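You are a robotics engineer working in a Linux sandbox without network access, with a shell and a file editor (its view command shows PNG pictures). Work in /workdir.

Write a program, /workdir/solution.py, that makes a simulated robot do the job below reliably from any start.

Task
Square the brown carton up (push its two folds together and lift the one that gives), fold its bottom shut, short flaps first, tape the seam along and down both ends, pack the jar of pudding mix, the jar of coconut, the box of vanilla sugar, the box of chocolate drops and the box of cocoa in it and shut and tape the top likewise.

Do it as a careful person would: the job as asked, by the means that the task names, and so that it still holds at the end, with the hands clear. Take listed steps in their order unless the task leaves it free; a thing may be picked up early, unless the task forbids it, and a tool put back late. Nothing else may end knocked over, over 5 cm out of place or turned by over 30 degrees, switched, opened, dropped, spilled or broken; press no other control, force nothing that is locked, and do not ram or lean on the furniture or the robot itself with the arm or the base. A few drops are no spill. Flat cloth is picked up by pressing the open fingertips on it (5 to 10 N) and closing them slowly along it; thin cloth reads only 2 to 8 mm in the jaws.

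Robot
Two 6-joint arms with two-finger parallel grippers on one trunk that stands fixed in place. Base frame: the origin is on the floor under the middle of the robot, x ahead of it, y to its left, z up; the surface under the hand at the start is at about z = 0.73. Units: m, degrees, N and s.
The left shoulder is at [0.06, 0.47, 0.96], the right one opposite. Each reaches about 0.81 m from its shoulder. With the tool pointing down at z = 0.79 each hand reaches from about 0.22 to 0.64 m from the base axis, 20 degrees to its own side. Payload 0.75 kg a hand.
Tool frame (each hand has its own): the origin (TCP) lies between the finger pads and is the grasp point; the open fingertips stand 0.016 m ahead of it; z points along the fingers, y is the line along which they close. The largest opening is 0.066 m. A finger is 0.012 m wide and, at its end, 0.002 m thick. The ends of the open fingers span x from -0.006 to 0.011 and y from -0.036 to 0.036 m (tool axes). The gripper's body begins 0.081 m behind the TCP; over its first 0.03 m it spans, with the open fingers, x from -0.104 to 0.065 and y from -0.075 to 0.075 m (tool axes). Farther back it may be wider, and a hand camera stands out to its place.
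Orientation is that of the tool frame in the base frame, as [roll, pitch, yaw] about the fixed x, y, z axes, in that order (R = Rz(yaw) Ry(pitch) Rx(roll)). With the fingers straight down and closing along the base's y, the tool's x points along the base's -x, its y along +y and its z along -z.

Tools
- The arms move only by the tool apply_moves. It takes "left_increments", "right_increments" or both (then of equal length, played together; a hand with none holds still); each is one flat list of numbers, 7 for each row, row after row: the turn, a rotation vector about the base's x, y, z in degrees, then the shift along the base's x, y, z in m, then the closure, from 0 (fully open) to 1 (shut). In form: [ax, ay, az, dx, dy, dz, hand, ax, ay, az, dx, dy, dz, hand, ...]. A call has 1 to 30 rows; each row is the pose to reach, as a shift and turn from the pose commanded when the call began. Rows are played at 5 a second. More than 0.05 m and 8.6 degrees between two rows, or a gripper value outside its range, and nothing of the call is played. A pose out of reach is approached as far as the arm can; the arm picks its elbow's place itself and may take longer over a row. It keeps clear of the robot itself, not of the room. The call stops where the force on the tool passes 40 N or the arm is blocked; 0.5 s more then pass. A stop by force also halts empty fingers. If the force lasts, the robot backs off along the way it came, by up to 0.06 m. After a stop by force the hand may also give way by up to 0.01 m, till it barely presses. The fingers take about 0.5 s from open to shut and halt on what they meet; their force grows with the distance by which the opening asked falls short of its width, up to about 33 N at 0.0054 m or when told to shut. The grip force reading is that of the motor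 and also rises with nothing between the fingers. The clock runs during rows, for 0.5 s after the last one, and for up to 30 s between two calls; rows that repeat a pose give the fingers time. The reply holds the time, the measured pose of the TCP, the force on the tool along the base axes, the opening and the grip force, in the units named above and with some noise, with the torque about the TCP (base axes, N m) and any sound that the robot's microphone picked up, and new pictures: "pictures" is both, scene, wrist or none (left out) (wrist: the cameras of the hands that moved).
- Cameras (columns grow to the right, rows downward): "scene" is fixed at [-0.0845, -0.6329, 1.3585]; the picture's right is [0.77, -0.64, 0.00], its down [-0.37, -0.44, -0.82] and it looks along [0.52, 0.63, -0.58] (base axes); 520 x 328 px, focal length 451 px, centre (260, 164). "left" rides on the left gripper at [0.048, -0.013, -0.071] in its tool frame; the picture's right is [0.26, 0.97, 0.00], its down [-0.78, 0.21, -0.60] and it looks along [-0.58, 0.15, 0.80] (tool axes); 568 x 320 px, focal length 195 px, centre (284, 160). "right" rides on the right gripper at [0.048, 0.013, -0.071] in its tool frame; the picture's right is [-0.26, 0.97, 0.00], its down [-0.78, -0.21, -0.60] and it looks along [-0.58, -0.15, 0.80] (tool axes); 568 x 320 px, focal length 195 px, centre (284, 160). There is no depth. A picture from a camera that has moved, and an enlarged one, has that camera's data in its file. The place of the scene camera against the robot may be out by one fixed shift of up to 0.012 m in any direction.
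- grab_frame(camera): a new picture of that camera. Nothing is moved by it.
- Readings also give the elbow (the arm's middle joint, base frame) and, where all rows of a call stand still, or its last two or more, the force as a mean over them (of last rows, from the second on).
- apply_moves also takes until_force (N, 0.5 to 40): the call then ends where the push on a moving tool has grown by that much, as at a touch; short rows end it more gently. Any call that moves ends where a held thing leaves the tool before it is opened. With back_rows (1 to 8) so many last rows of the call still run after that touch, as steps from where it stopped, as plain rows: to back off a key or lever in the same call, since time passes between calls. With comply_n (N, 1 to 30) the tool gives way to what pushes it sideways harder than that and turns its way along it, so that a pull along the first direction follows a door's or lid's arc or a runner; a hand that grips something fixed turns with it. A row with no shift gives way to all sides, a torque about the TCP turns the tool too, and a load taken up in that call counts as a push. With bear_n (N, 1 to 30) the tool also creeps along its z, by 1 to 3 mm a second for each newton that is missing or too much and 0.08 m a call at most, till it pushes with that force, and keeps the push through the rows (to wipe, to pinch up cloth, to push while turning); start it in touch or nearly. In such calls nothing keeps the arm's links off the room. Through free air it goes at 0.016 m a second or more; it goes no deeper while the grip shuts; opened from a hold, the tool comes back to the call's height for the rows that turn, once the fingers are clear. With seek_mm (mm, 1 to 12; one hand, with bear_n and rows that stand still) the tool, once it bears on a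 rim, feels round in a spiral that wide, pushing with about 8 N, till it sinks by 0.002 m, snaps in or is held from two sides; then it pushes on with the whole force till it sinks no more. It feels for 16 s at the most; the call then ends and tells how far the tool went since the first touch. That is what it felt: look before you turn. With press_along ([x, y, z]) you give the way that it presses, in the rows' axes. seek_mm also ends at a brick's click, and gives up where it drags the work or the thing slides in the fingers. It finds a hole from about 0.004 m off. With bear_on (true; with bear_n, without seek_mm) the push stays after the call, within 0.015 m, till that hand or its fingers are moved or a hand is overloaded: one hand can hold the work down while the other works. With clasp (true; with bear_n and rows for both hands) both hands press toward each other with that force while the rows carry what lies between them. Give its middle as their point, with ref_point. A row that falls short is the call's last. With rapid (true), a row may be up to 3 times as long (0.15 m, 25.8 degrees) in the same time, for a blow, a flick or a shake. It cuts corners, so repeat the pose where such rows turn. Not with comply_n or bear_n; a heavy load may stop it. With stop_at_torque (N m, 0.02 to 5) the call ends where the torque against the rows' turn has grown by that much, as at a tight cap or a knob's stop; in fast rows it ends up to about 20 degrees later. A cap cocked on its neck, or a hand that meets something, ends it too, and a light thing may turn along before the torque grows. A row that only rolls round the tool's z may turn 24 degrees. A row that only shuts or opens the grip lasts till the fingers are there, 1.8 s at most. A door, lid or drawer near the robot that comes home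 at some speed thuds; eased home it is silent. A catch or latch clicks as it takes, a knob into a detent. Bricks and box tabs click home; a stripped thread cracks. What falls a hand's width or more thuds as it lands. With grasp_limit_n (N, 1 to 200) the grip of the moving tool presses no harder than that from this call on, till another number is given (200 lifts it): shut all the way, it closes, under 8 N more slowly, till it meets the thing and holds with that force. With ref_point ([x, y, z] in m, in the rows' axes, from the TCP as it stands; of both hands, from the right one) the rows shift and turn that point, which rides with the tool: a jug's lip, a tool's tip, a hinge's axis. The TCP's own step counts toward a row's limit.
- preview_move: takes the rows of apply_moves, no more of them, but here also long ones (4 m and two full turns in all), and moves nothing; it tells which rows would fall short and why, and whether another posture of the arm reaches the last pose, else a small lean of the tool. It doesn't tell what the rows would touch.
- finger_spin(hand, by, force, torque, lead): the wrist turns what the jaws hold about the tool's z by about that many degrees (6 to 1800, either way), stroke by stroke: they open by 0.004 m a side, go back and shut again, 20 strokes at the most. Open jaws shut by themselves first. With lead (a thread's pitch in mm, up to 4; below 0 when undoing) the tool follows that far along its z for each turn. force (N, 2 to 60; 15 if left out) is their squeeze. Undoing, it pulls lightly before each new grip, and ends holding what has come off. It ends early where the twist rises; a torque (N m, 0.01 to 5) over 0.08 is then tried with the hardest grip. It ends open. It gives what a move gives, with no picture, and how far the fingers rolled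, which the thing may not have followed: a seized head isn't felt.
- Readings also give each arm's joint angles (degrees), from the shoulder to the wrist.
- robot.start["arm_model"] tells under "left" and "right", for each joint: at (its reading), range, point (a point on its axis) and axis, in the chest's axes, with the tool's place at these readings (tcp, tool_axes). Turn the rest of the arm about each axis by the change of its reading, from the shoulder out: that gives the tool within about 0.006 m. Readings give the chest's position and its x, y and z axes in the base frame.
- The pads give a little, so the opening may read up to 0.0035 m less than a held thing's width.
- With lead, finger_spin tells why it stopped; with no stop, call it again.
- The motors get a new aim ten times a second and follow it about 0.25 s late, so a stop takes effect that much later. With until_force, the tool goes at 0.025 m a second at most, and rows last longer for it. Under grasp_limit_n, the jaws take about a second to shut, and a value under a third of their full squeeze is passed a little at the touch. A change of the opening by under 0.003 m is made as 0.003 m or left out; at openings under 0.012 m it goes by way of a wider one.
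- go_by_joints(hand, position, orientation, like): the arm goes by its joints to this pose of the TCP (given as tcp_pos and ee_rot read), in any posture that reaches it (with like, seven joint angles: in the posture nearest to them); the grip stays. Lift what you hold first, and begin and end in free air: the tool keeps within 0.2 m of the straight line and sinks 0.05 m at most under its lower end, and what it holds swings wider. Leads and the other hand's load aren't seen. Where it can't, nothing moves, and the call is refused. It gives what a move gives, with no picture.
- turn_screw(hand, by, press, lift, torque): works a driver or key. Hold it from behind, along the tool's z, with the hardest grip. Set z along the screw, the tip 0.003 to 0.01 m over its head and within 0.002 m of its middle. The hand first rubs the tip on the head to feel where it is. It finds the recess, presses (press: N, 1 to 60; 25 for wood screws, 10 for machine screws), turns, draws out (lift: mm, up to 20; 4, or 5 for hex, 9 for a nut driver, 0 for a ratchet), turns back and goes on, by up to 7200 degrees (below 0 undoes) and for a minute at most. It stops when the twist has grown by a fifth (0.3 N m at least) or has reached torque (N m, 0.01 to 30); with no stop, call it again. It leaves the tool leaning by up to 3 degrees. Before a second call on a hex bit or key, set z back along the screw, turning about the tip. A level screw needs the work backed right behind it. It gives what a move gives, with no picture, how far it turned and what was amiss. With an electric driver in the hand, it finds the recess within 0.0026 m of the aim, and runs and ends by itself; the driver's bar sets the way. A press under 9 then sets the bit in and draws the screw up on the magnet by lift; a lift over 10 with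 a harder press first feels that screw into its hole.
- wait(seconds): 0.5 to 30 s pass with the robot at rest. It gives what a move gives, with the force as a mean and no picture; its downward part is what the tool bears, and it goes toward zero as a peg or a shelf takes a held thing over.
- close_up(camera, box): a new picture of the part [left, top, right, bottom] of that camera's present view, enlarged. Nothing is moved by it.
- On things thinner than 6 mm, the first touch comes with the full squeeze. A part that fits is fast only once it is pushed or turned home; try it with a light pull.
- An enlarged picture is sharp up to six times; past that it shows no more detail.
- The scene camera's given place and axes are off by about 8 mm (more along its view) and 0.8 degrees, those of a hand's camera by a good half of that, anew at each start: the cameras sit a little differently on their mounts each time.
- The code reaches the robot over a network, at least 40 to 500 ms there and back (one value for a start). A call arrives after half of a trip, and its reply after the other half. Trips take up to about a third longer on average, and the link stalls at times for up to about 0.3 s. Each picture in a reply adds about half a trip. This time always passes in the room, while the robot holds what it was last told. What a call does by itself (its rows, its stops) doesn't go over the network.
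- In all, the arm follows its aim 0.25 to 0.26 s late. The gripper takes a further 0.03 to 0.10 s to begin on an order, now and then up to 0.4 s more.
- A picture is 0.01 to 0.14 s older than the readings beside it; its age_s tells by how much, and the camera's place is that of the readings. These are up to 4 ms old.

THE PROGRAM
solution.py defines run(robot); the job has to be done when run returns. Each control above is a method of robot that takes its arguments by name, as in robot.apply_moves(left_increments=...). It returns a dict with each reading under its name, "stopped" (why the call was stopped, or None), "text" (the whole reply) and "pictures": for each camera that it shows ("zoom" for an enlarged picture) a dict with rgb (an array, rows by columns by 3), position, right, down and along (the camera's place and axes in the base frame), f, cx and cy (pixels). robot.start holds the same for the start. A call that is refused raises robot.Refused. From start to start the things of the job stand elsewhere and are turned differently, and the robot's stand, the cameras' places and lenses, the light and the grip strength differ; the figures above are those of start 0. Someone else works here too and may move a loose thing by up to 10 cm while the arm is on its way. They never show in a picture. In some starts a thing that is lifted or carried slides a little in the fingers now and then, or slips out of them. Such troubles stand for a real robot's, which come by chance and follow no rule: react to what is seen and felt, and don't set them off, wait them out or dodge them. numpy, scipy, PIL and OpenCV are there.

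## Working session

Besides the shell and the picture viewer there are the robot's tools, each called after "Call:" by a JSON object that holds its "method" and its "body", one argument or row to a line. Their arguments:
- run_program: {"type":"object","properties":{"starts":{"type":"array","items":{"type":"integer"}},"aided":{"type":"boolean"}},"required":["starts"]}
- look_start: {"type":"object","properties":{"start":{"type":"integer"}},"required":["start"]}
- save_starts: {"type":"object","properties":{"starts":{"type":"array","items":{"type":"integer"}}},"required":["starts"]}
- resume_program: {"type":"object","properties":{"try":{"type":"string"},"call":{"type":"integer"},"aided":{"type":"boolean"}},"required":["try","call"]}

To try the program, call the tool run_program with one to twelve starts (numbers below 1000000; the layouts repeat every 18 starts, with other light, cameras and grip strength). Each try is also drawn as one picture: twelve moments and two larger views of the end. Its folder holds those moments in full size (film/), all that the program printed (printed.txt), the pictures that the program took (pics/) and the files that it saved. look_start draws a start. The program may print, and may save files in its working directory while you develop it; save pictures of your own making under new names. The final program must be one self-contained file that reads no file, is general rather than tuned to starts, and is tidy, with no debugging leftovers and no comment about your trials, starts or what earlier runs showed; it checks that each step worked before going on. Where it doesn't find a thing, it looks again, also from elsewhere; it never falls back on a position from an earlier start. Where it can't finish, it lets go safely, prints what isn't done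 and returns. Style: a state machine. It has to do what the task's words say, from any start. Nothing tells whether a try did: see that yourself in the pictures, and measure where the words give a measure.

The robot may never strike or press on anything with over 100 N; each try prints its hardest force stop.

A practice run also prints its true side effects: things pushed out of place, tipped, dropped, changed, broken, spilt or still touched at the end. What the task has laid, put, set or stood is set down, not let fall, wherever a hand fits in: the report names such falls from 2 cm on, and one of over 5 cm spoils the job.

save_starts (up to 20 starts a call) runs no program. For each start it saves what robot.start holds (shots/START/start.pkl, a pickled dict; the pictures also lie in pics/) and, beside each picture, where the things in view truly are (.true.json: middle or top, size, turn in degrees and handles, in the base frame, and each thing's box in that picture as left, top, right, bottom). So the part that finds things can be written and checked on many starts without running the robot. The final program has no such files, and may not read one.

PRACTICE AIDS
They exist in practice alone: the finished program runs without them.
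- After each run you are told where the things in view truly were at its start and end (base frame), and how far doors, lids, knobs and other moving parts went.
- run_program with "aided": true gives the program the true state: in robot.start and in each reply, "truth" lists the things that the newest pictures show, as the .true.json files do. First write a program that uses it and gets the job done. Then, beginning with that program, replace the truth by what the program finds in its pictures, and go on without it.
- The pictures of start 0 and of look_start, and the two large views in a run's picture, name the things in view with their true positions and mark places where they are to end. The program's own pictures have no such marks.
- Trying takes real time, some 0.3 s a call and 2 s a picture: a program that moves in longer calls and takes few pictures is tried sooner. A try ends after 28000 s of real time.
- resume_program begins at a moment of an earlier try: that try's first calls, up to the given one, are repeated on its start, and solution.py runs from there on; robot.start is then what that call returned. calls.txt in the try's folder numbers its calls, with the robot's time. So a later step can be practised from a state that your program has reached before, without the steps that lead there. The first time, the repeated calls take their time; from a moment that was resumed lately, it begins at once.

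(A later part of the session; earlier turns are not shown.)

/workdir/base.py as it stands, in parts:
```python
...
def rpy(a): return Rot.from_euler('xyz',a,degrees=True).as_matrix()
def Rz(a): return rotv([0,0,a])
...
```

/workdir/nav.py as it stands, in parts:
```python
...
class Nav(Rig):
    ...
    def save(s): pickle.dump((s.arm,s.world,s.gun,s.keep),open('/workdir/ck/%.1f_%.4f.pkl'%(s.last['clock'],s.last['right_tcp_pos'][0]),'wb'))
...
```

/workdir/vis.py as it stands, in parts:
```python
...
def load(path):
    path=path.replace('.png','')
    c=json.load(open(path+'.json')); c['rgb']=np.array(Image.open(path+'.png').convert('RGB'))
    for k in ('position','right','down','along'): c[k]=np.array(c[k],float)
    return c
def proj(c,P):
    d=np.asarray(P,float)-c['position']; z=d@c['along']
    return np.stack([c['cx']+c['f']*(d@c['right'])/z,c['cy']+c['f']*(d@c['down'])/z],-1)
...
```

View /workdir/view/m.png

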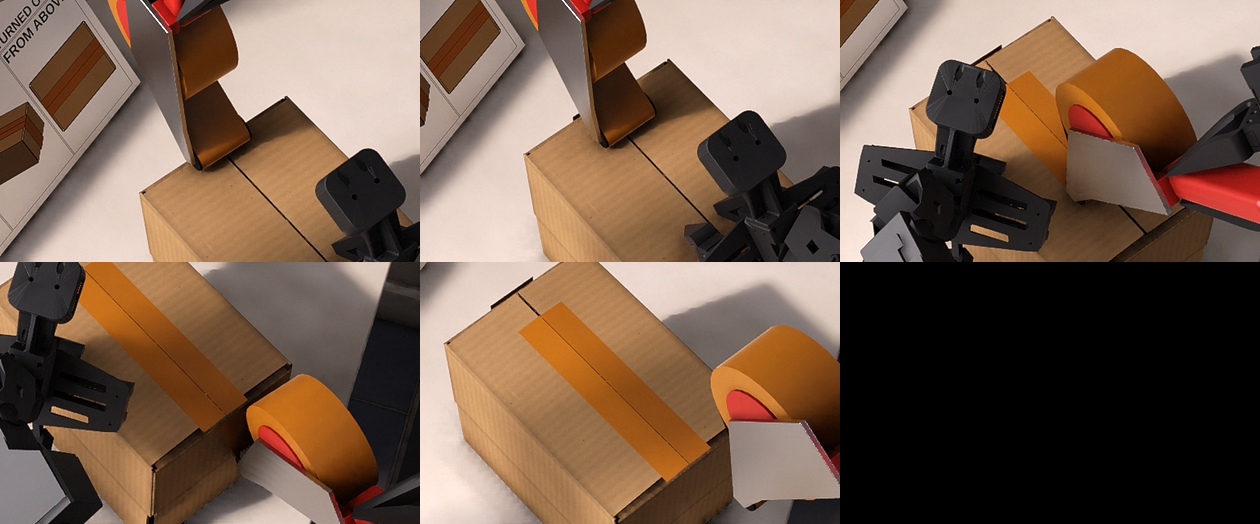

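```bash
cd /workdir
cat lay.py; python - <<'E'
import json,glob,numpy as np
for k in range(18):
    T={}
    for f in glob.glob(f'/workdir/shots/{k}/pics/*.true.json'):
        for t in json.load(open(f))['things']: T[t['name']]=t
    s=''
    for n in ('jar of pudding mix','jar of coconut','box of vanilla sugar','box of chocolate drops','box of cocoa'):
        if n in T:
            c=np.array(T[n]['centre']); d=c[:2]-[0.06,0.47]; rel=(T[n]['yaw']-np.degrees(np.arctan2(d[1],d[0]))+90)%180-90
            s+=' | %.2f %5.2f r%.2f'%(c[0],c[1],np.hypot(*d))+('' if 'jar' in n else ' %3d'%rel)
        else: s+=' | -'
    print(k,s)
E
```

```text
import json,glob,numpy as np,cv2,pickle
from vis import *
from base import *
def truth(s):
    T={}
    for f in glob.glob(f'shots/{s}/pics/*.true.json'):
        d=json.load(open(f))
        for t in (d if isinstance(d,list) else d.get('things',d)): T[t['name']]=t
    return T
if __name__=='__main__':
    ims=[]
    for s in range(18):
        T=truth(s); c=load(f'shots/{s}/pics/000_scene')
        im=np.array(ortho(c,[0,0,0.73],[0,-1,0],[1,0,0],(-0.55,0.85),(0.05,0.95),res=0.0035,grid=0))
        im=np.clip(im*(150/np.percentile(im,80)),0,255).astype(np.uint8)
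        for x in np.arange(0.1,1,0.1): cv2.line(im,(0,int((0.95-x)/0.0035)),(6,int((0.95-x)/0.0035)),(255,255,0))
        for y in (-0.47,0,0.47): cv2.circle(im,(int((0.55-y)/0.0035),int((0.95-0.06)/0.0035)),3,(0,255,255),-1)
        cv2.circle(im,(int((0.55-0)/0.0035),int((0.95-0.4)/0.0035)),2,(0,255,0),-1)
        cv2.putText(im,str(s),(8,16),0,0.6,(255,255,0),2); ims.append(im)
        t=T['brown carton inside']; G=Rz(t['yaw']+90); C=np.array([*t['top'][:2],0])+0.045*G[:,0]
        g=T.get('red tape gun'); lf=[v for k,v in T.items() if 'leaflet' in k]
        print(s,C[:2].round(3),t['yaw']+90,'gun',g and (g['centre'][:2],g['yaw']),'leaf',lf and (lf[0]['centre'][:2],lf[0].get('yaw'),lf[0].get('size')))
    ims+= [ims[0]*0]*2
    Image.fromarray(np.vstack([np.hstack(ims[i:i+4]) for i in range(0,20,4)])).save('view/a.png')
0  | 0.32  0.07 r0.48 | 0.48  0.30 r0.46 | 0.42  0.05 r0.55  34 | 0.61  0.13 r0.65  17 | 0.60 -0.01 r0.72   6
1  | 0.57  0.09 r0.64 | 0.33  0.01 r0.53 | 0.55 -0.08 r0.74 -18 | 0.44  0.02 r0.59 -45 | 0.31  0.09 r0.45 -47
2  | 0.36  0.15 r0.44 | 0.51  0.35 r0.46 | 0.67  0.21 r0.67 -86 | 0.56  0.19 r0.57  77 | 0.37  0.32 r0.34  12
3  | 0.49  0.02 r0.62 | 0.37  0.12 r0.47 | 0.35  0.02 r0.54 -33 | 0.55  0.14 r0.59 -36 | 0.34  0.21 r0.38  69
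4  | 0.28  0.18 r0.37 | 0.37  0.20 r0.41 | 0.39  0.02 r0.56 -53 | 0.47  0.03 r0.60 -31 | 0.56  0.05 r0.65 -51
5  | 0.36  0.11 r0.47 | 0.37  0.20 r0.41 | 0.48  0.06 r0.59 -82 | 0.50  0.17 r0.53  22 | 0.51  0.25 r0.50 -67
6  | 0.31  0.12 r0.43 | 0.40  0.28 r0.39 | 0.41  0.16 r0.47 -82 | 0.63  0.16 r0.65 -39 | 0.58  0.26 r0.57 -27
7  | 0.55  0.13 r0.60 | 0.45  0.05 r0.58 | 0.62 -0.12 r0.81   1 | 0.37  0.16 r0.44 -66 | 0.38 -0.09 r0.64 -55
8  | 0.47  0.17 r0.51 | 0.32  0.05 r0.50 | 0.43  0.04 r0.56  73 | 0.32  0.20 r0.37  80 | 0.55  0.01 r0.67  76
9  | 0.44  0.08 r0.55 | 0.34  0.12 r0.45 | 0.62  0.27 r0.59  42 | 0.61  0.14 r0.65  39 | 0.51  0.23 r0.51  33
10  | 0.30  0.10 r0.44 | 0.48  0.24 r0.48 | 0.52  0.14 r0.56  29 | 0.37  0.21 r0.40 -58 | 0.46  0.06 r0.57  57
11  | 0.43  0.07 r0.54 | 0.55  0.09 r0.62 | 0.34  0.17 r0.41  57 | 0.51  0.19 r0.53  13 | 0.36  0.28 r0.35 -16
12  | 0.45  0.03 r0.58 | 0.33  0.26 r0.34 | 0.57 -0.06 r0.73   8 | 0.56  0.14 r0.60  24 | 0.33  0.15 r0.41 -76
13  | 0.45  0.21 r0.47 | 0.36  0.20 r0.41 | 0.32 -0.02 r0.56  49 | 0.45  0.01 r0.60 -31 | 0.56  0.20 r0.57  84
14  | 0.28 -0.05 r0.57 | 0.34  0.11 r0.45 | 0.37 -0.03 r0.59 -34 | 0.54 -0.14 r0.77 -45 | 0.52  0.08 r0.60 -26
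15  | 0.34  0.04 r0.52 | 0.46  0.15 r0.51 | 0.34  0.20 r0.39  22 | 0.63  0.17 r0.64  73 | 0.50  0.27 r0.49  40
16  | 0.38  0.28 r0.37 | 0.59  0.09 r0.65 | 0.34  0.14 r0.43  77 | 0.44  0.17 r0.49  32 | 0.46  0.09 r0.56  -8
17  | 0.53  0.22 r0.53 | 0.38  0.29 r0.36 | 0.50  0.12 r0.56 -20 | 0.39  0.10 r0.50  33 | 0.32  0.21 r0.37 -15
```

```bash
cd /workdir; python lay.py | cut -c1-150
```

```text
0 [ 0.425 -0.115] 0.0 gun None leaf []
1 [ 0.349 -0.221] 14.0 gun None leaf ([0.728, -0.344], -97.0, [0.42, 0.193, 0.265])
2 [ 0.475 -0.065] 0.0 gun None leaf []
3 [ 0.295 -0.153] 2.0 gun None leaf ([0.637, -0.24], -91.0, [0.42, 0.193, 0.265])
4 [ 0.397 -0.267] -4.0 gun None leaf ([0.704, -0.29], -90.0, [0.42, 0.193, 0.265])
5 [ 0.364 -0.14 ] 4.0 gun None leaf []
6 [ 0.478 -0.081] 10.0 gun None leaf []
7 [ 0.42  -0.304] -27.0 gun ([0.558, -0.69], 13.0) leaf []
8 [ 0.388 -0.12 ] -4.0 gun ([0.436, -0.532], -9.0) leaf []
9 [ 0.488 -0.117] -13.0 gun None leaf []
10 [ 0.32  -0.133] 16.0 gun ([0.426, -0.463], 10.0) leaf []
11 [ 0.473 -0.099] 9.0 gun None leaf []
12 [ 0.399 -0.211] -13.0 gun ([0.494, -0.615], 17.0) leaf []
13 [ 0.357 -0.221] 25.0 gun None leaf []
14 [ 0.375 -0.265] 0.0 gun ([0.404, -0.681], 10.0) leaf []
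15 [ 0.411 -0.166] 5.0 gun None leaf ([0.797, -0.151], -103.0, [0.42, 0.193, 0.265])
16 [ 0.367 -0.149] 16.0 gun None leaf []
17 [ 0.355 -0.101] 21.0 gun None leaf []
```

View /workdir/view/a.png

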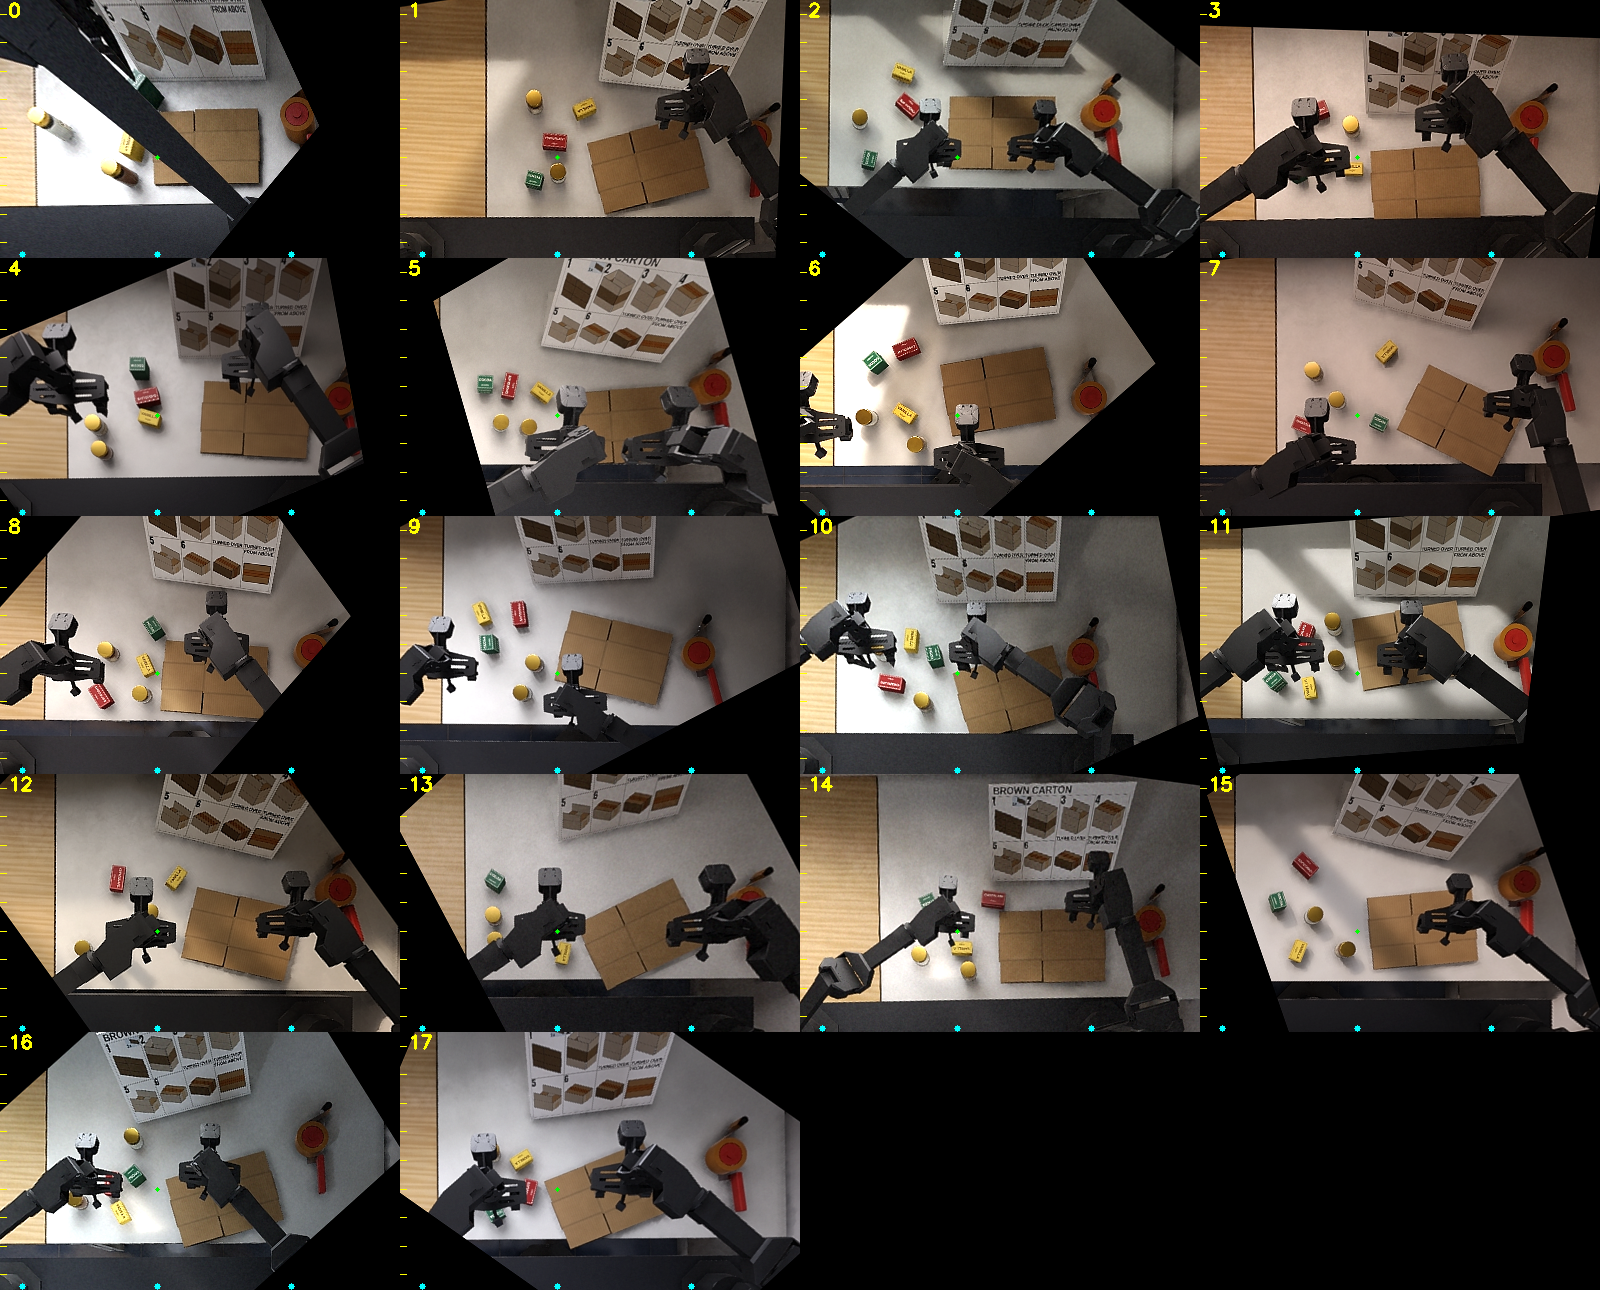

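```bash
cd /workdir; for r in 049 050 051 052 058; do echo == $r; cut -c1-215 runs/${r}*/printed.txt | head -24; done
```

```text
== 049
begin 12:36:49
end 12:37:01 11.563225030899048
begin 12:36:49
end 12:37:01 12.048121213912964
begin 12:36:50
end 12:37:02 12.110178470611572
begin 12:36:49
end 12:37:01 11.868172883987427
== 050
[ 0.4174 -0.185   0.73  ] [-0.1845  0.9828  0.    ]
118 bB=0.3 lB=112.9 rB=119.1 w=87.4 | mid [ 0.417 -0.185  0.856] u [ 0. -0. -1.] v [-0.18  0.98 -0.  ] FL [-17.  27.   0.] FR [ 0. -0.  6.] [-0.  1.  3.] [-2. -0.  2.]
70 bB=0.3 lB=78.5 rB=77.0 w=87.4 | mid [ 0.418 -0.185  0.856] u [-0. -0. -1.] v [-0.18  0.98  0.  ] FL [ 19. -29.   0.] FR [ 0.  2. -8.] [  0.   1. -13.] [-0. -1. -2.]
118 lB=115.6 rB=119.5 w=87.7 | mid [ 0.417 -0.185  0.856] u [-0.  0. -1.] v [-0.18  0.98  0.  ] FL [-16.  24.  -1.] FR [ 2. -0.  7.] [-0.  1.  1.] [-0. -1.  1.]
70 lB=80.0 rB=77.0 w=87.7 | mid [ 0.417 -0.184  0.856] u [-0. -0. -1.] v [-0.18  0.98 -0.  ] FL [ 20. -28.   2.] FR [ 0.  2. -7.] [ -1.   2. -14.] [ 0. -0. -2.]
118 lB=114.5 rB=120.1 w=87.7 | mid [ 0.417 -0.184  0.856] u [-0. -0. -1.] v [-0.18  0.98  0.  ] FL [-17.  26.   0.] FR [ 3. -0.  6.] [-0.  0.  1.] [-1. -1.  0.]
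70 lB=79.8 rB=77.0 w=87.6 | mid [ 0.417 -0.183  0.856] u [ 0. -0. -1.] v [-0.18  0.98 -0.  ] FL [ 20. -30.   1.] FR [ 1.  1. -8.] [ -1.   0. -14.] [-0. -0. -2.]
STOP stopped in row 8 (left hand): the force on the tool passed its limit at 40 N (the readings are from after the stop); the commanded pose is now the mea
160 lB=125.5 rB=134.6 w=87.9 | mid [ 0.416 -0.182  0.856] u [ 0. -0. -1.] v [-0.18  0.98 -0.  ] FL [ 15. -24.   5.] FR [6. 5. 1.] [0. 0. 0.] [0. 0. 0.]
70 lB=76.2 rB=79.6 w=88.8 | mid [ 0.417 -0.189  0.856] u [-0. -0. -1.] v [-0.17  0.98  0.  ] FL [ 20. -29.   2.] FR [ 1.  1. -8.] [ 2. -0.  6.] [ 1. -4.  4.]
== 051
TIME 0 sim 273.6 real 0
FAR left [ 0.0012 -0.0005  0.0331]
twisted bB=0.3 fB=-0.5 fT=0.4 lB=76.1 rB=77.0 w=87.4 | mid [ 0.411 -0.108  0.856] u [ 0. -0. -1.] v [-0.63  0.78 -0.  ] FL [-2.  2.  2.] FR [ 2.  1. -6.] [-1.  1. -5.] [-2.  1. -1.]
TIME 2 sim 294.4 real 45
astride bB=0.3 fB=-0.5 fT=0.4 lB=76.1 rB=77.0 w=87.4 | mid [ 0.411 -0.108  0.856] u [ 0. -0. -1.] v [-0.63  0.78 -0.  ] FL [-4.  3.  2.] FR [5. 2. 1.] [ 1. -2.  2.] [ 1.  1. -0.]
shorts bB=0.3 fB=-0.5 fT=-1.7 lB=93.9 rB=107.5 w=87.4 | mid [ 0.414 -0.106  0.856] u [-0. -0. -1.] v [-0.63  0.78 -0.  ] FL [-6.  8.  5.] FR [ 3. -2.  9.] [ 1. -1.  8.] [ 3. -1.  7.]
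30 bB=10.8 fB=16.0 fT=-1.1 lB=95.3 rB=112.0 w=87.4 | mid [ 0.422 -0.102  0.856] u [-0. -0. -1.] v [-0.66  0.75  0.  ] FL [-4. 22.  2.] FR [-19. -15.   3.] [18. 13.  6.] [-0. -6. -0.]
FAR left [ 0.022   0.0137 -0.0005]
55 bB=39.0 fB=36.9 lB=95.1 rB=106.9 w=88.2 | mid [ 0.423 -0.098  0.856] u [-0. -0. -1.] v [-0.77  0.64  0.  ] FL [18. -7. -2.] FR [-16.  -9.   1.] [22. 14. -0.] [-6. -3. -5.]
out bB=41.1 fB=43.9 lB=88.5 rB=113.4 w=92.4 | mid [ 0.437 -0.116  0.856] u [-0. -0. -1.] v [-0.82  0.57  0.  ] FL [ 13. -10.   3.] FR [-22.  -4.   2.] [8. 4. 5.] [-5.  3. -0.]
FAR right [-0.0007  0.0097  0.0384]
down bB=84.5 fB=45.4 fT=-11.2 lB=89.5 rB=113.7 w=91.8 | mid [ 0.445 -0.105  0.855] u [-0. -0. -1.] v [-0.83  0.56  0.  ] FL [ 6. -1. 11.] FR [-13.  -6.  34.] [10.  3. 11.] [-1. 10. 38.]
free bB=50.1 fB=23.8 lB=88.0 rB=85.9 w=91.2 | mid [ 0.461 -0.123  0.857] u [-0. -0. -1.] v [-0.69  0.72 -0.  ] FL [  8. -13.  -2.] FR [ 1.  1. -6.] [-1.  1. -3.] [-0.  1. -8.]
TIME 3 sim 329.9 real 130
{'name': 'red tape gun', 'centre': [0.534, -0.572, 0.759], 'size': [0.307, 0.125, 0.058], 'yaw': 0.0, 'tilt': 0, 'foot_top_z': [0.73, 0.788], 'handles': [[0.44, -0.589, 0.759]]}
0 [array([-22.356 ,  32.2716, 127.5411, 142.626 ,  25.2992,  17.8875]), array([-22.356 ,  22.7003, 128.7637, 128.2825,  19.2971,  33.3558]), array([-22.356 ,  13.8837, 128.2355, 100.6475,  15.3046,  62.23  ])]
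[ 1.9  0.3  1.2 -0.2 -0.2  0.3]
gun 0.022 {'name': 'red tape gun', 'centre': [0.532, -0.576, 0.842], 'size': [0.307, 0.125, 0.058], 'yaw': -1.0, 'tilt': 10, 'foot_top_z': [0.787, 0.897], 'handles': [[0.439, -0.593, 0.858]]} [ 0.4831 -0.5898  0.844
TIME 4 sim 351.6 real 173
held bB=90.3 bT=0.8 fB=23.8 lB=90.0 rB=90.0 w=91.1 | mid [ 0.454 -0.128  0.856] u [-0.  0. -1.] v [-0.72  0.69  0.  ] FL [ 1. -5. 12.] FR [  5.  -2. -10.] [-2. -5. 14.] [-2. -2. -6.]
TIME 5 sim 361.2 real 200
== 052
TIME 0 sim 273.6 real 0
FAR left [ 0.0012 -0.0005  0.0331]
twisted bB=0.3 fB=-0.5 fT=0.4 lB=76.1 rB=77.0 w=87.4 | mid [ 0.411 -0.108  0.856] u [ 0. -0. -1.] v [-0.63  0.78 -0.  ] FL [-2.  2.  2.] FR [ 2.  1. -6.] [-1.  1. -5.] [-2.  1. -2.]
TIME 2 sim 294.5 real 44
in bB=0.3 fB=-0.5 fT=0.4 lB=76.1 rB=77.0 w=87.4 | mid [ 0.411 -0.108  0.856] u [ 0. -0. -1.] v [-0.63  0.78 -0.  ] FL [-11.   9.  -1.] FR [3. 2. 6.] [-2. -2. -2.] [ 0. -0. -0.]
open bB=0.3 bT=0.7 fB=-0.5 lB=71.2 rB=72.4 w=87.8 | mid [ 0.412 -0.107  0.856] u [ 0.  0. -1.] v [-0.64  0.77 -0.  ] FL [-8.  5.  0.] FR [1. 2. 7.] [-1. -3. -2.] [1. 0. 5.]
0.0595 0.1
down bB=0.3 bT=1.1 fB=-0.5 fT=-0.7 lB=76.5 rB=77.8 w=87.8 | mid [ 0.412 -0.107  0.856] u [-0. -0. -1.] v [-0.64  0.77 -0.  ] FL [-7.  5.  1.] FR [ 5.  5. 16.] [-1. -3. -2.] [ 2.  1. 11.]
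0.0556 0.0
down bB=0.3 bT=0.4 fB=-0.5 lB=89.6 rB=90.7 w=87.9 | mid [ 0.412 -0.107  0.856] u [ 0. -0. -1.] v [-0.64  0.77 -0.  ] FL [-6.  5.  1.] FR [ 2.  2. 10.] [-2. -3. -2.] [2. 0. 6.]
0.0514 0.0
32 bB=13.0 bT=0.4 fB=-0.5 fT=0.3 lB=93.3 rB=94.4 w=88.2 | mid [ 0.41  -0.108  0.856] u [-0. -0. -1.] v [-0.65  0.76  0.  ] FL [ 23. -10.   2.] FR [-2. -4.  3.] [14. 10. -5.] [-0. -1. -1.]
56 bB=33.4 bT=0.3 fB=-0.4 fT=0.8 lB=94.3 rB=95.4 w=88.1 | mid [ 0.409 -0.109  0.856] u [ 0.  0. -1.] v [-0.66  0.75 -0.  ] FL [9. 2. 9.] FR [-2. -4.  2.] [16.  9.  7.] [-1. -2. -3.]
out bB=9.7 bT=-0.9 fB=-0.4 lB=75.8 rB=87.3 w=87.6 | mid [ 0.397 -0.127  0.856] u [-0.  0. -1.] v [-0.9   0.44  0.  ] FL [ 3. -1.  4.] FR [-13. -13.  -7.] [ 1. -0.  1.] [ 2.  0. -3.]
STOP stopped in row 10 (right hand): the force on the tool passed its limit at 40 N (the readings are from after the stop); the commanded pose is now the m
56 bB=12.0 bT=4.3 fB=10.7 fT=-2.9 lB=76.4 rB=77.3 w=89.8 | mid [ 0.442 -0.097  0.856] u [-0. -0. -1.] v [-0.99  0.11  0.  ] FL [ 0.  3. -1.] FR [ 4.  2. -0.] [28. 22. -5.] [0. 0. 0.]
STOP stopped in row 5 (right hand): the force on the tool passed its limit at 40 N (the readings are from after the stop); the commanded pose is now the me
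90 bB=12.0 bT=0.5 fB=11.0 fT=-3.5 lB=76.6 rB=77.1 w=89.9 | mid [ 0.445 -0.084  0.856] u [-0. -0. -1.] v [-0.99  0.11 -0.  ] FL [-6.  7. -2.] FR [-2. -2. -1.] [0. 0. 0.] [0. 0. 0.]
STOP stopped in row 4 (right hand): the force on the tool passed its limit at 40 N (the readings are from after the stop); the commanded pose is now the me
free bB=12.0 bT=0.4 fB=11.0 fT=-1.6 lB=76.8 rB=77.0 w=89.9 | mid [ 0.447 -0.085  0.856] u [-0. -0. -1.] v [-1.   0.1  0. ] FL [1. 0. 1.] FR [-2. -2.  1.] [0. 0. 0.] [0. 0. 0.]
TIME 3 sim 351.3 real 195
TIGHT right -0.009 0.09
None
Traceback (most recent call last):
== 058
TIME 0 sim 273.6 real 0
FAR left [ 0.0012 -0.0005  0.0331]
twisted bB=0.3 fB=-0.6 fT=0.8 lB=76.1 rB=76.9 w=87.4 | mid [ 0.413 -0.129  0.856] u [ 0.  0. -1.] v [-0.81  0.58 -0.  ] FL [-2.  2.  2.] FR [ 2.  1. -6.] [-1.  1. -5.] [-0. -1. -1.]
TIME 2 sim 295.3 real 45
down bB=0.3 bT=1.7 fB=-2.5 fT=-1.0 lB=79.2 rB=80.0 w=87.9 | mid [ 0.415 -0.127  0.856] u [ 0. -0. -1.] v [-0.82  0.57 -0.  ] FL [-5.  5.  2.] FR [ 2.  4. 18.] [ 1. -2.  2.] [ 3.  2. 15.]
FAR left [0.0292 0.0156 0.0412]
78 bB=24.0 fB=-1.5 fT=6.5 lB=82.5 rB=83.0 w=89.8 | mid [ 0.419 -0.144  0.856] u [-0.  0. -1.] v [-0.8  0.6  0. ] FL [ 2. 20. 26.] FR [ -3. -13.  17.] [29. 16. 41.] [ 10. -13.   9.]
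12 bB=31.6 fB=-1.7 fT=1.2 lB=84.4 rB=85.0 w=89.7 | mid [ 0.413 -0.134  0.859] u [-0.   -0.02 -1.  ] v [-0.81  0.59 -0.01] FL [ 14. -16.  -2.] FR [-1. -1. -8.] [ -1.   0. -11.] [ 2. -2. -2.]
out bB=30.2 fB=-1.4 lB=84.1 rB=84.8 w=89.7 | mid [ 0.412 -0.136  0.856] u [-0. -0. -1.] v [-0.8   0.59 -0.  ] FL [ 12. -14.  -4.] FR [-14. -14.  -7.] [ -0.   1. -10.] [ 0.  0. -1.]
there bB=31.5 fB=5.3 fT=1.2 lB=84.3 rB=85.0 w=89.7 | mid [ 0.418 -0.137  0.856] u [-0.  0. -1.] v [-0.82  0.57  0.  ] FL [-10.  18.   1.] FR [ -9. -10.  -4.] [ 4.  3. -2.] [-1. -2.  1.]
60 bB=63.5 fB=7.0 lB=87.7 rB=88.2 w=89.4 | mid [ 0.425 -0.132  0.856] u [-0.  0. -1.] v [-0.86  0.51  0.  ] FL [ 5. -3.  9.] FR [ -9. -11.  -1.] [6. 3. 7.] [-0. -2.  0.]
100 bB=90.3 bT=3.8 fB=1.3 lB=90.0 rB=90.0 w=89.4 | mid [ 0.429 -0.127  0.856] u [-0. -0. -1.] v [-0.86  0.51  0.  ] FL [ 5. -3. 10.] FR [ 9. 10. -2.] [ 6. -2. 16.] [-2. -1.  0.]
0.0567
32 bB=90.3 bT=2.6 fB=29.4 lB=90.0 rB=90.0 w=89.4 | mid [ 0.429 -0.128  0.856] u [ 0.  0. -1.] v [-0.86  0.51 -0.  ] FL [-8. 19. 11.] FR [-10. -13.   3.] [12.  3. 17.] [-0. -3.  2.]
64 bB=90.3 bT=4.5 fB=61.4 lB=90.0 rB=90.0 w=89.4 | mid [ 0.43  -0.126  0.856] u [-0. -0. -1.] v [-0.86  0.51  0.  ] FL [ 11. -13.   4.] FR [-10.  -9.   7.] [ 9. -0. 17.] [0. 2. 8.]
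95 bB=90.3 bT=4.9 fB=90.3 fT=-0.7 lB=90.0 rB=90.0 w=89.4 | mid [ 0.43  -0.125  0.856] u [-0. -0. -1.] v [-0.86  0.51  0.  ] FL [ 11. -14.   6.] FR [-1. -2. 17.] [ 3. -2. 17.] [ 2.  5. 16.]
free bB=52.9 fB=52.6 fT=2.0 lB=87.4 rB=87.5 w=89.5 | mid [ 0.427 -0.13   0.856] u [ 0. -0. -1.] v [-0.86  0.51 -0.  ] FL [-2.  0. -7.] FR [ 2.  1. -7.] [  2.   0. -12.] [ 2. -2. -0.]
TIME 3 sim 363.2 real 196
{'name': 'red tape gun', 'centre': [0.534, -0.572, 0.759], 'size': [0.307, 0.125, 0.058], 'yaw': 0.0, 'tilt': 0, 'foot_top_z': [0.73, 0.788], 'handles': [[0.44, -0.589, 0.759]]}
0 [array([-23.0595,  33.6189, 129.0671, 146.9017,  31.64  ,  12.8391]), array([-23.0595,  23.6867, 130.6593, 137.3816,  25.0281,  23.6298]), array([-23.0595,  14.4175, 130.4735, 118.917 ,  19.1028,  43.4996])]
[ 0.6 -0.5 -0.8 -0.  -0.1 -0.1]
gun 0.022 {'name': 'red tape gun', 'centre': [0.531, -0.574, 0.845], 'size': [0.307, 0.125, 0.058], 'yaw': -1.0, 'tilt': 6, 'foot_top_z': [0.801, 0.89], 'handles': [[0.438, -0.59, 0.855]]} [ 0.4828 -0.5877  0.8441]
TIME 4 sim 384.9 real 235
held bB=90.3 bT=0.9 fB=90.1 fT=1.4 lB=90.0 rB=90.0 w=89.8 | mid [ 0.427 -0.129  0.856] u [ 0. -0. -1.] v [-0.86  0.51 -0.  ] FL [ 1. -6. 13.] FR [  4.  -3. -10.] [ 2. -4. 16.] [-3.  0. -6.]
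```

```bash
cd /workdir; python - <<'E'
import json,pickle,numpy as np,cv2
from vis import *
from base import *
rows=[]
for s in range(18):
    st=pickle.load(open(f'shots/{s}/start.pkl','rb'))
    for h in ('left','right'):
        c=load(f'shots/{s}/pics/000_{h}'); p=np.array(st[h+'_tcp_pos']); R=rpy(st[h+'_ee_rot'])
        im=c['rgb'].copy(); g=np.clip(im*(170/np.percentile(im,80)),0,255).astype(np.uint8)
        Z=cv2.resize(g[130:230,170:400],None,fx=2,fy=2,interpolation=cv2.INTER_CUBIC)
        for y in (-0.033,0.033):
            for x in (-0.004,0.008):
                u=proj(c,p+R@[x,y,0.016]); cv2.circle(Z,(int((u[0]-170)*2),int((u[1]-130)*2)),2,(255,0,0),-1)
        if h=='left': rows.append(Z)
        out=[]
        for t in json.load(open(f'shots/{s}/pics/000_{h}.true.json'))['things']:
            if t['name'].startswith('box of'):
                P=np.array([[a,b,d] for a in(-.5,.5) for b in(-.5,.5) for d in(-.5,.5)])*t['size']@Rz(t['yaw']).T+t['centre']
                uv=proj(c,P); bx=np.r_[uv.min(0),uv.max(0)]
                if bx.min()>2 and bx[2]<566 and bx[3]<318: out.append((np.array(t['box'])-bx).reshape(2,2).mean(0).round(1))
        print(s,h,round(c['f'],1),c['cx'],((c['position']-p)@R).round(4),out)
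Image.fromarray(np.vstack([np.hstack(rows[i:i+3]) for i in range(0,18,3)])).save('view/m.png')
E
```

```text
0 left 194.8 284.0 [ 0.0486 -0.013  -0.0711] [array([-4.6, -1.3]), array([ 0.4, -2.1]), array([-0.7,  1.3])]Traceback (most recent call last):
  File "<stdin>", line 20, in <module>
KeyError: 'box'
```

View /workdir/view/m.png

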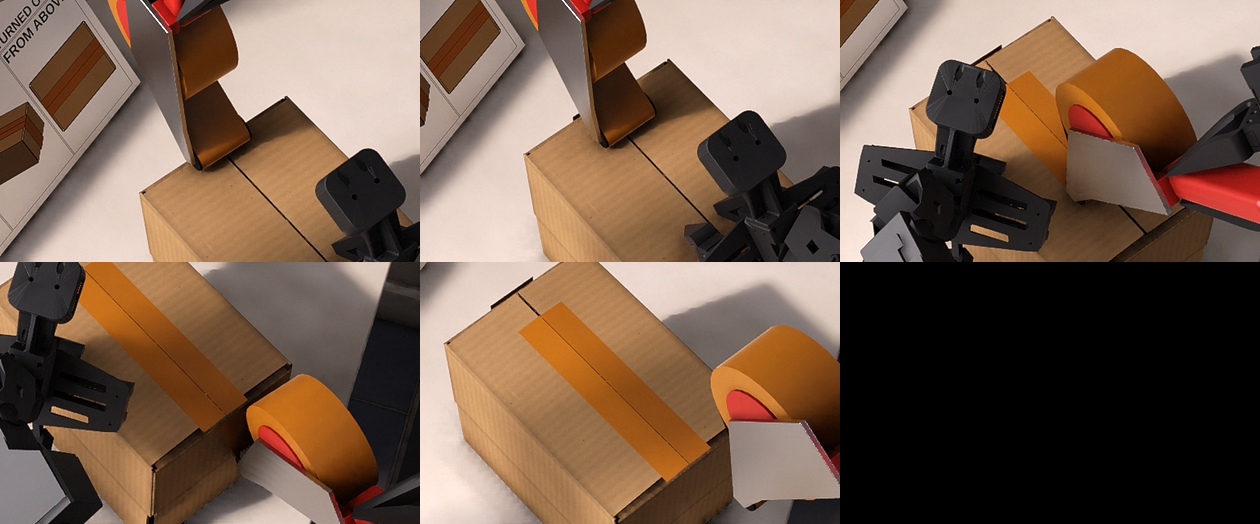

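```bash
cd /workdir; ls; wc -l *.py
```

```text
__pycache__
base.py
ck
col.py
kin.py
last.sh
lay.py
log1.pkl
mont.py
nav.py
out.sh
pics
rig.py
runs
shots
solution.py
st.py
start0
t1.py
t2.py
t3.py
view
vis.py
zm.py
   80 base.py
   45 col.py
   65 kin.py
   24 lay.py
   15 mont.py
   48 nav.py
  107 rig.py
   40 solution.py
  193 st.py
   12 t1.py
   28 t2.py
   18 t3.py
   28 vis.py
    8 zm.py
  711 total
```

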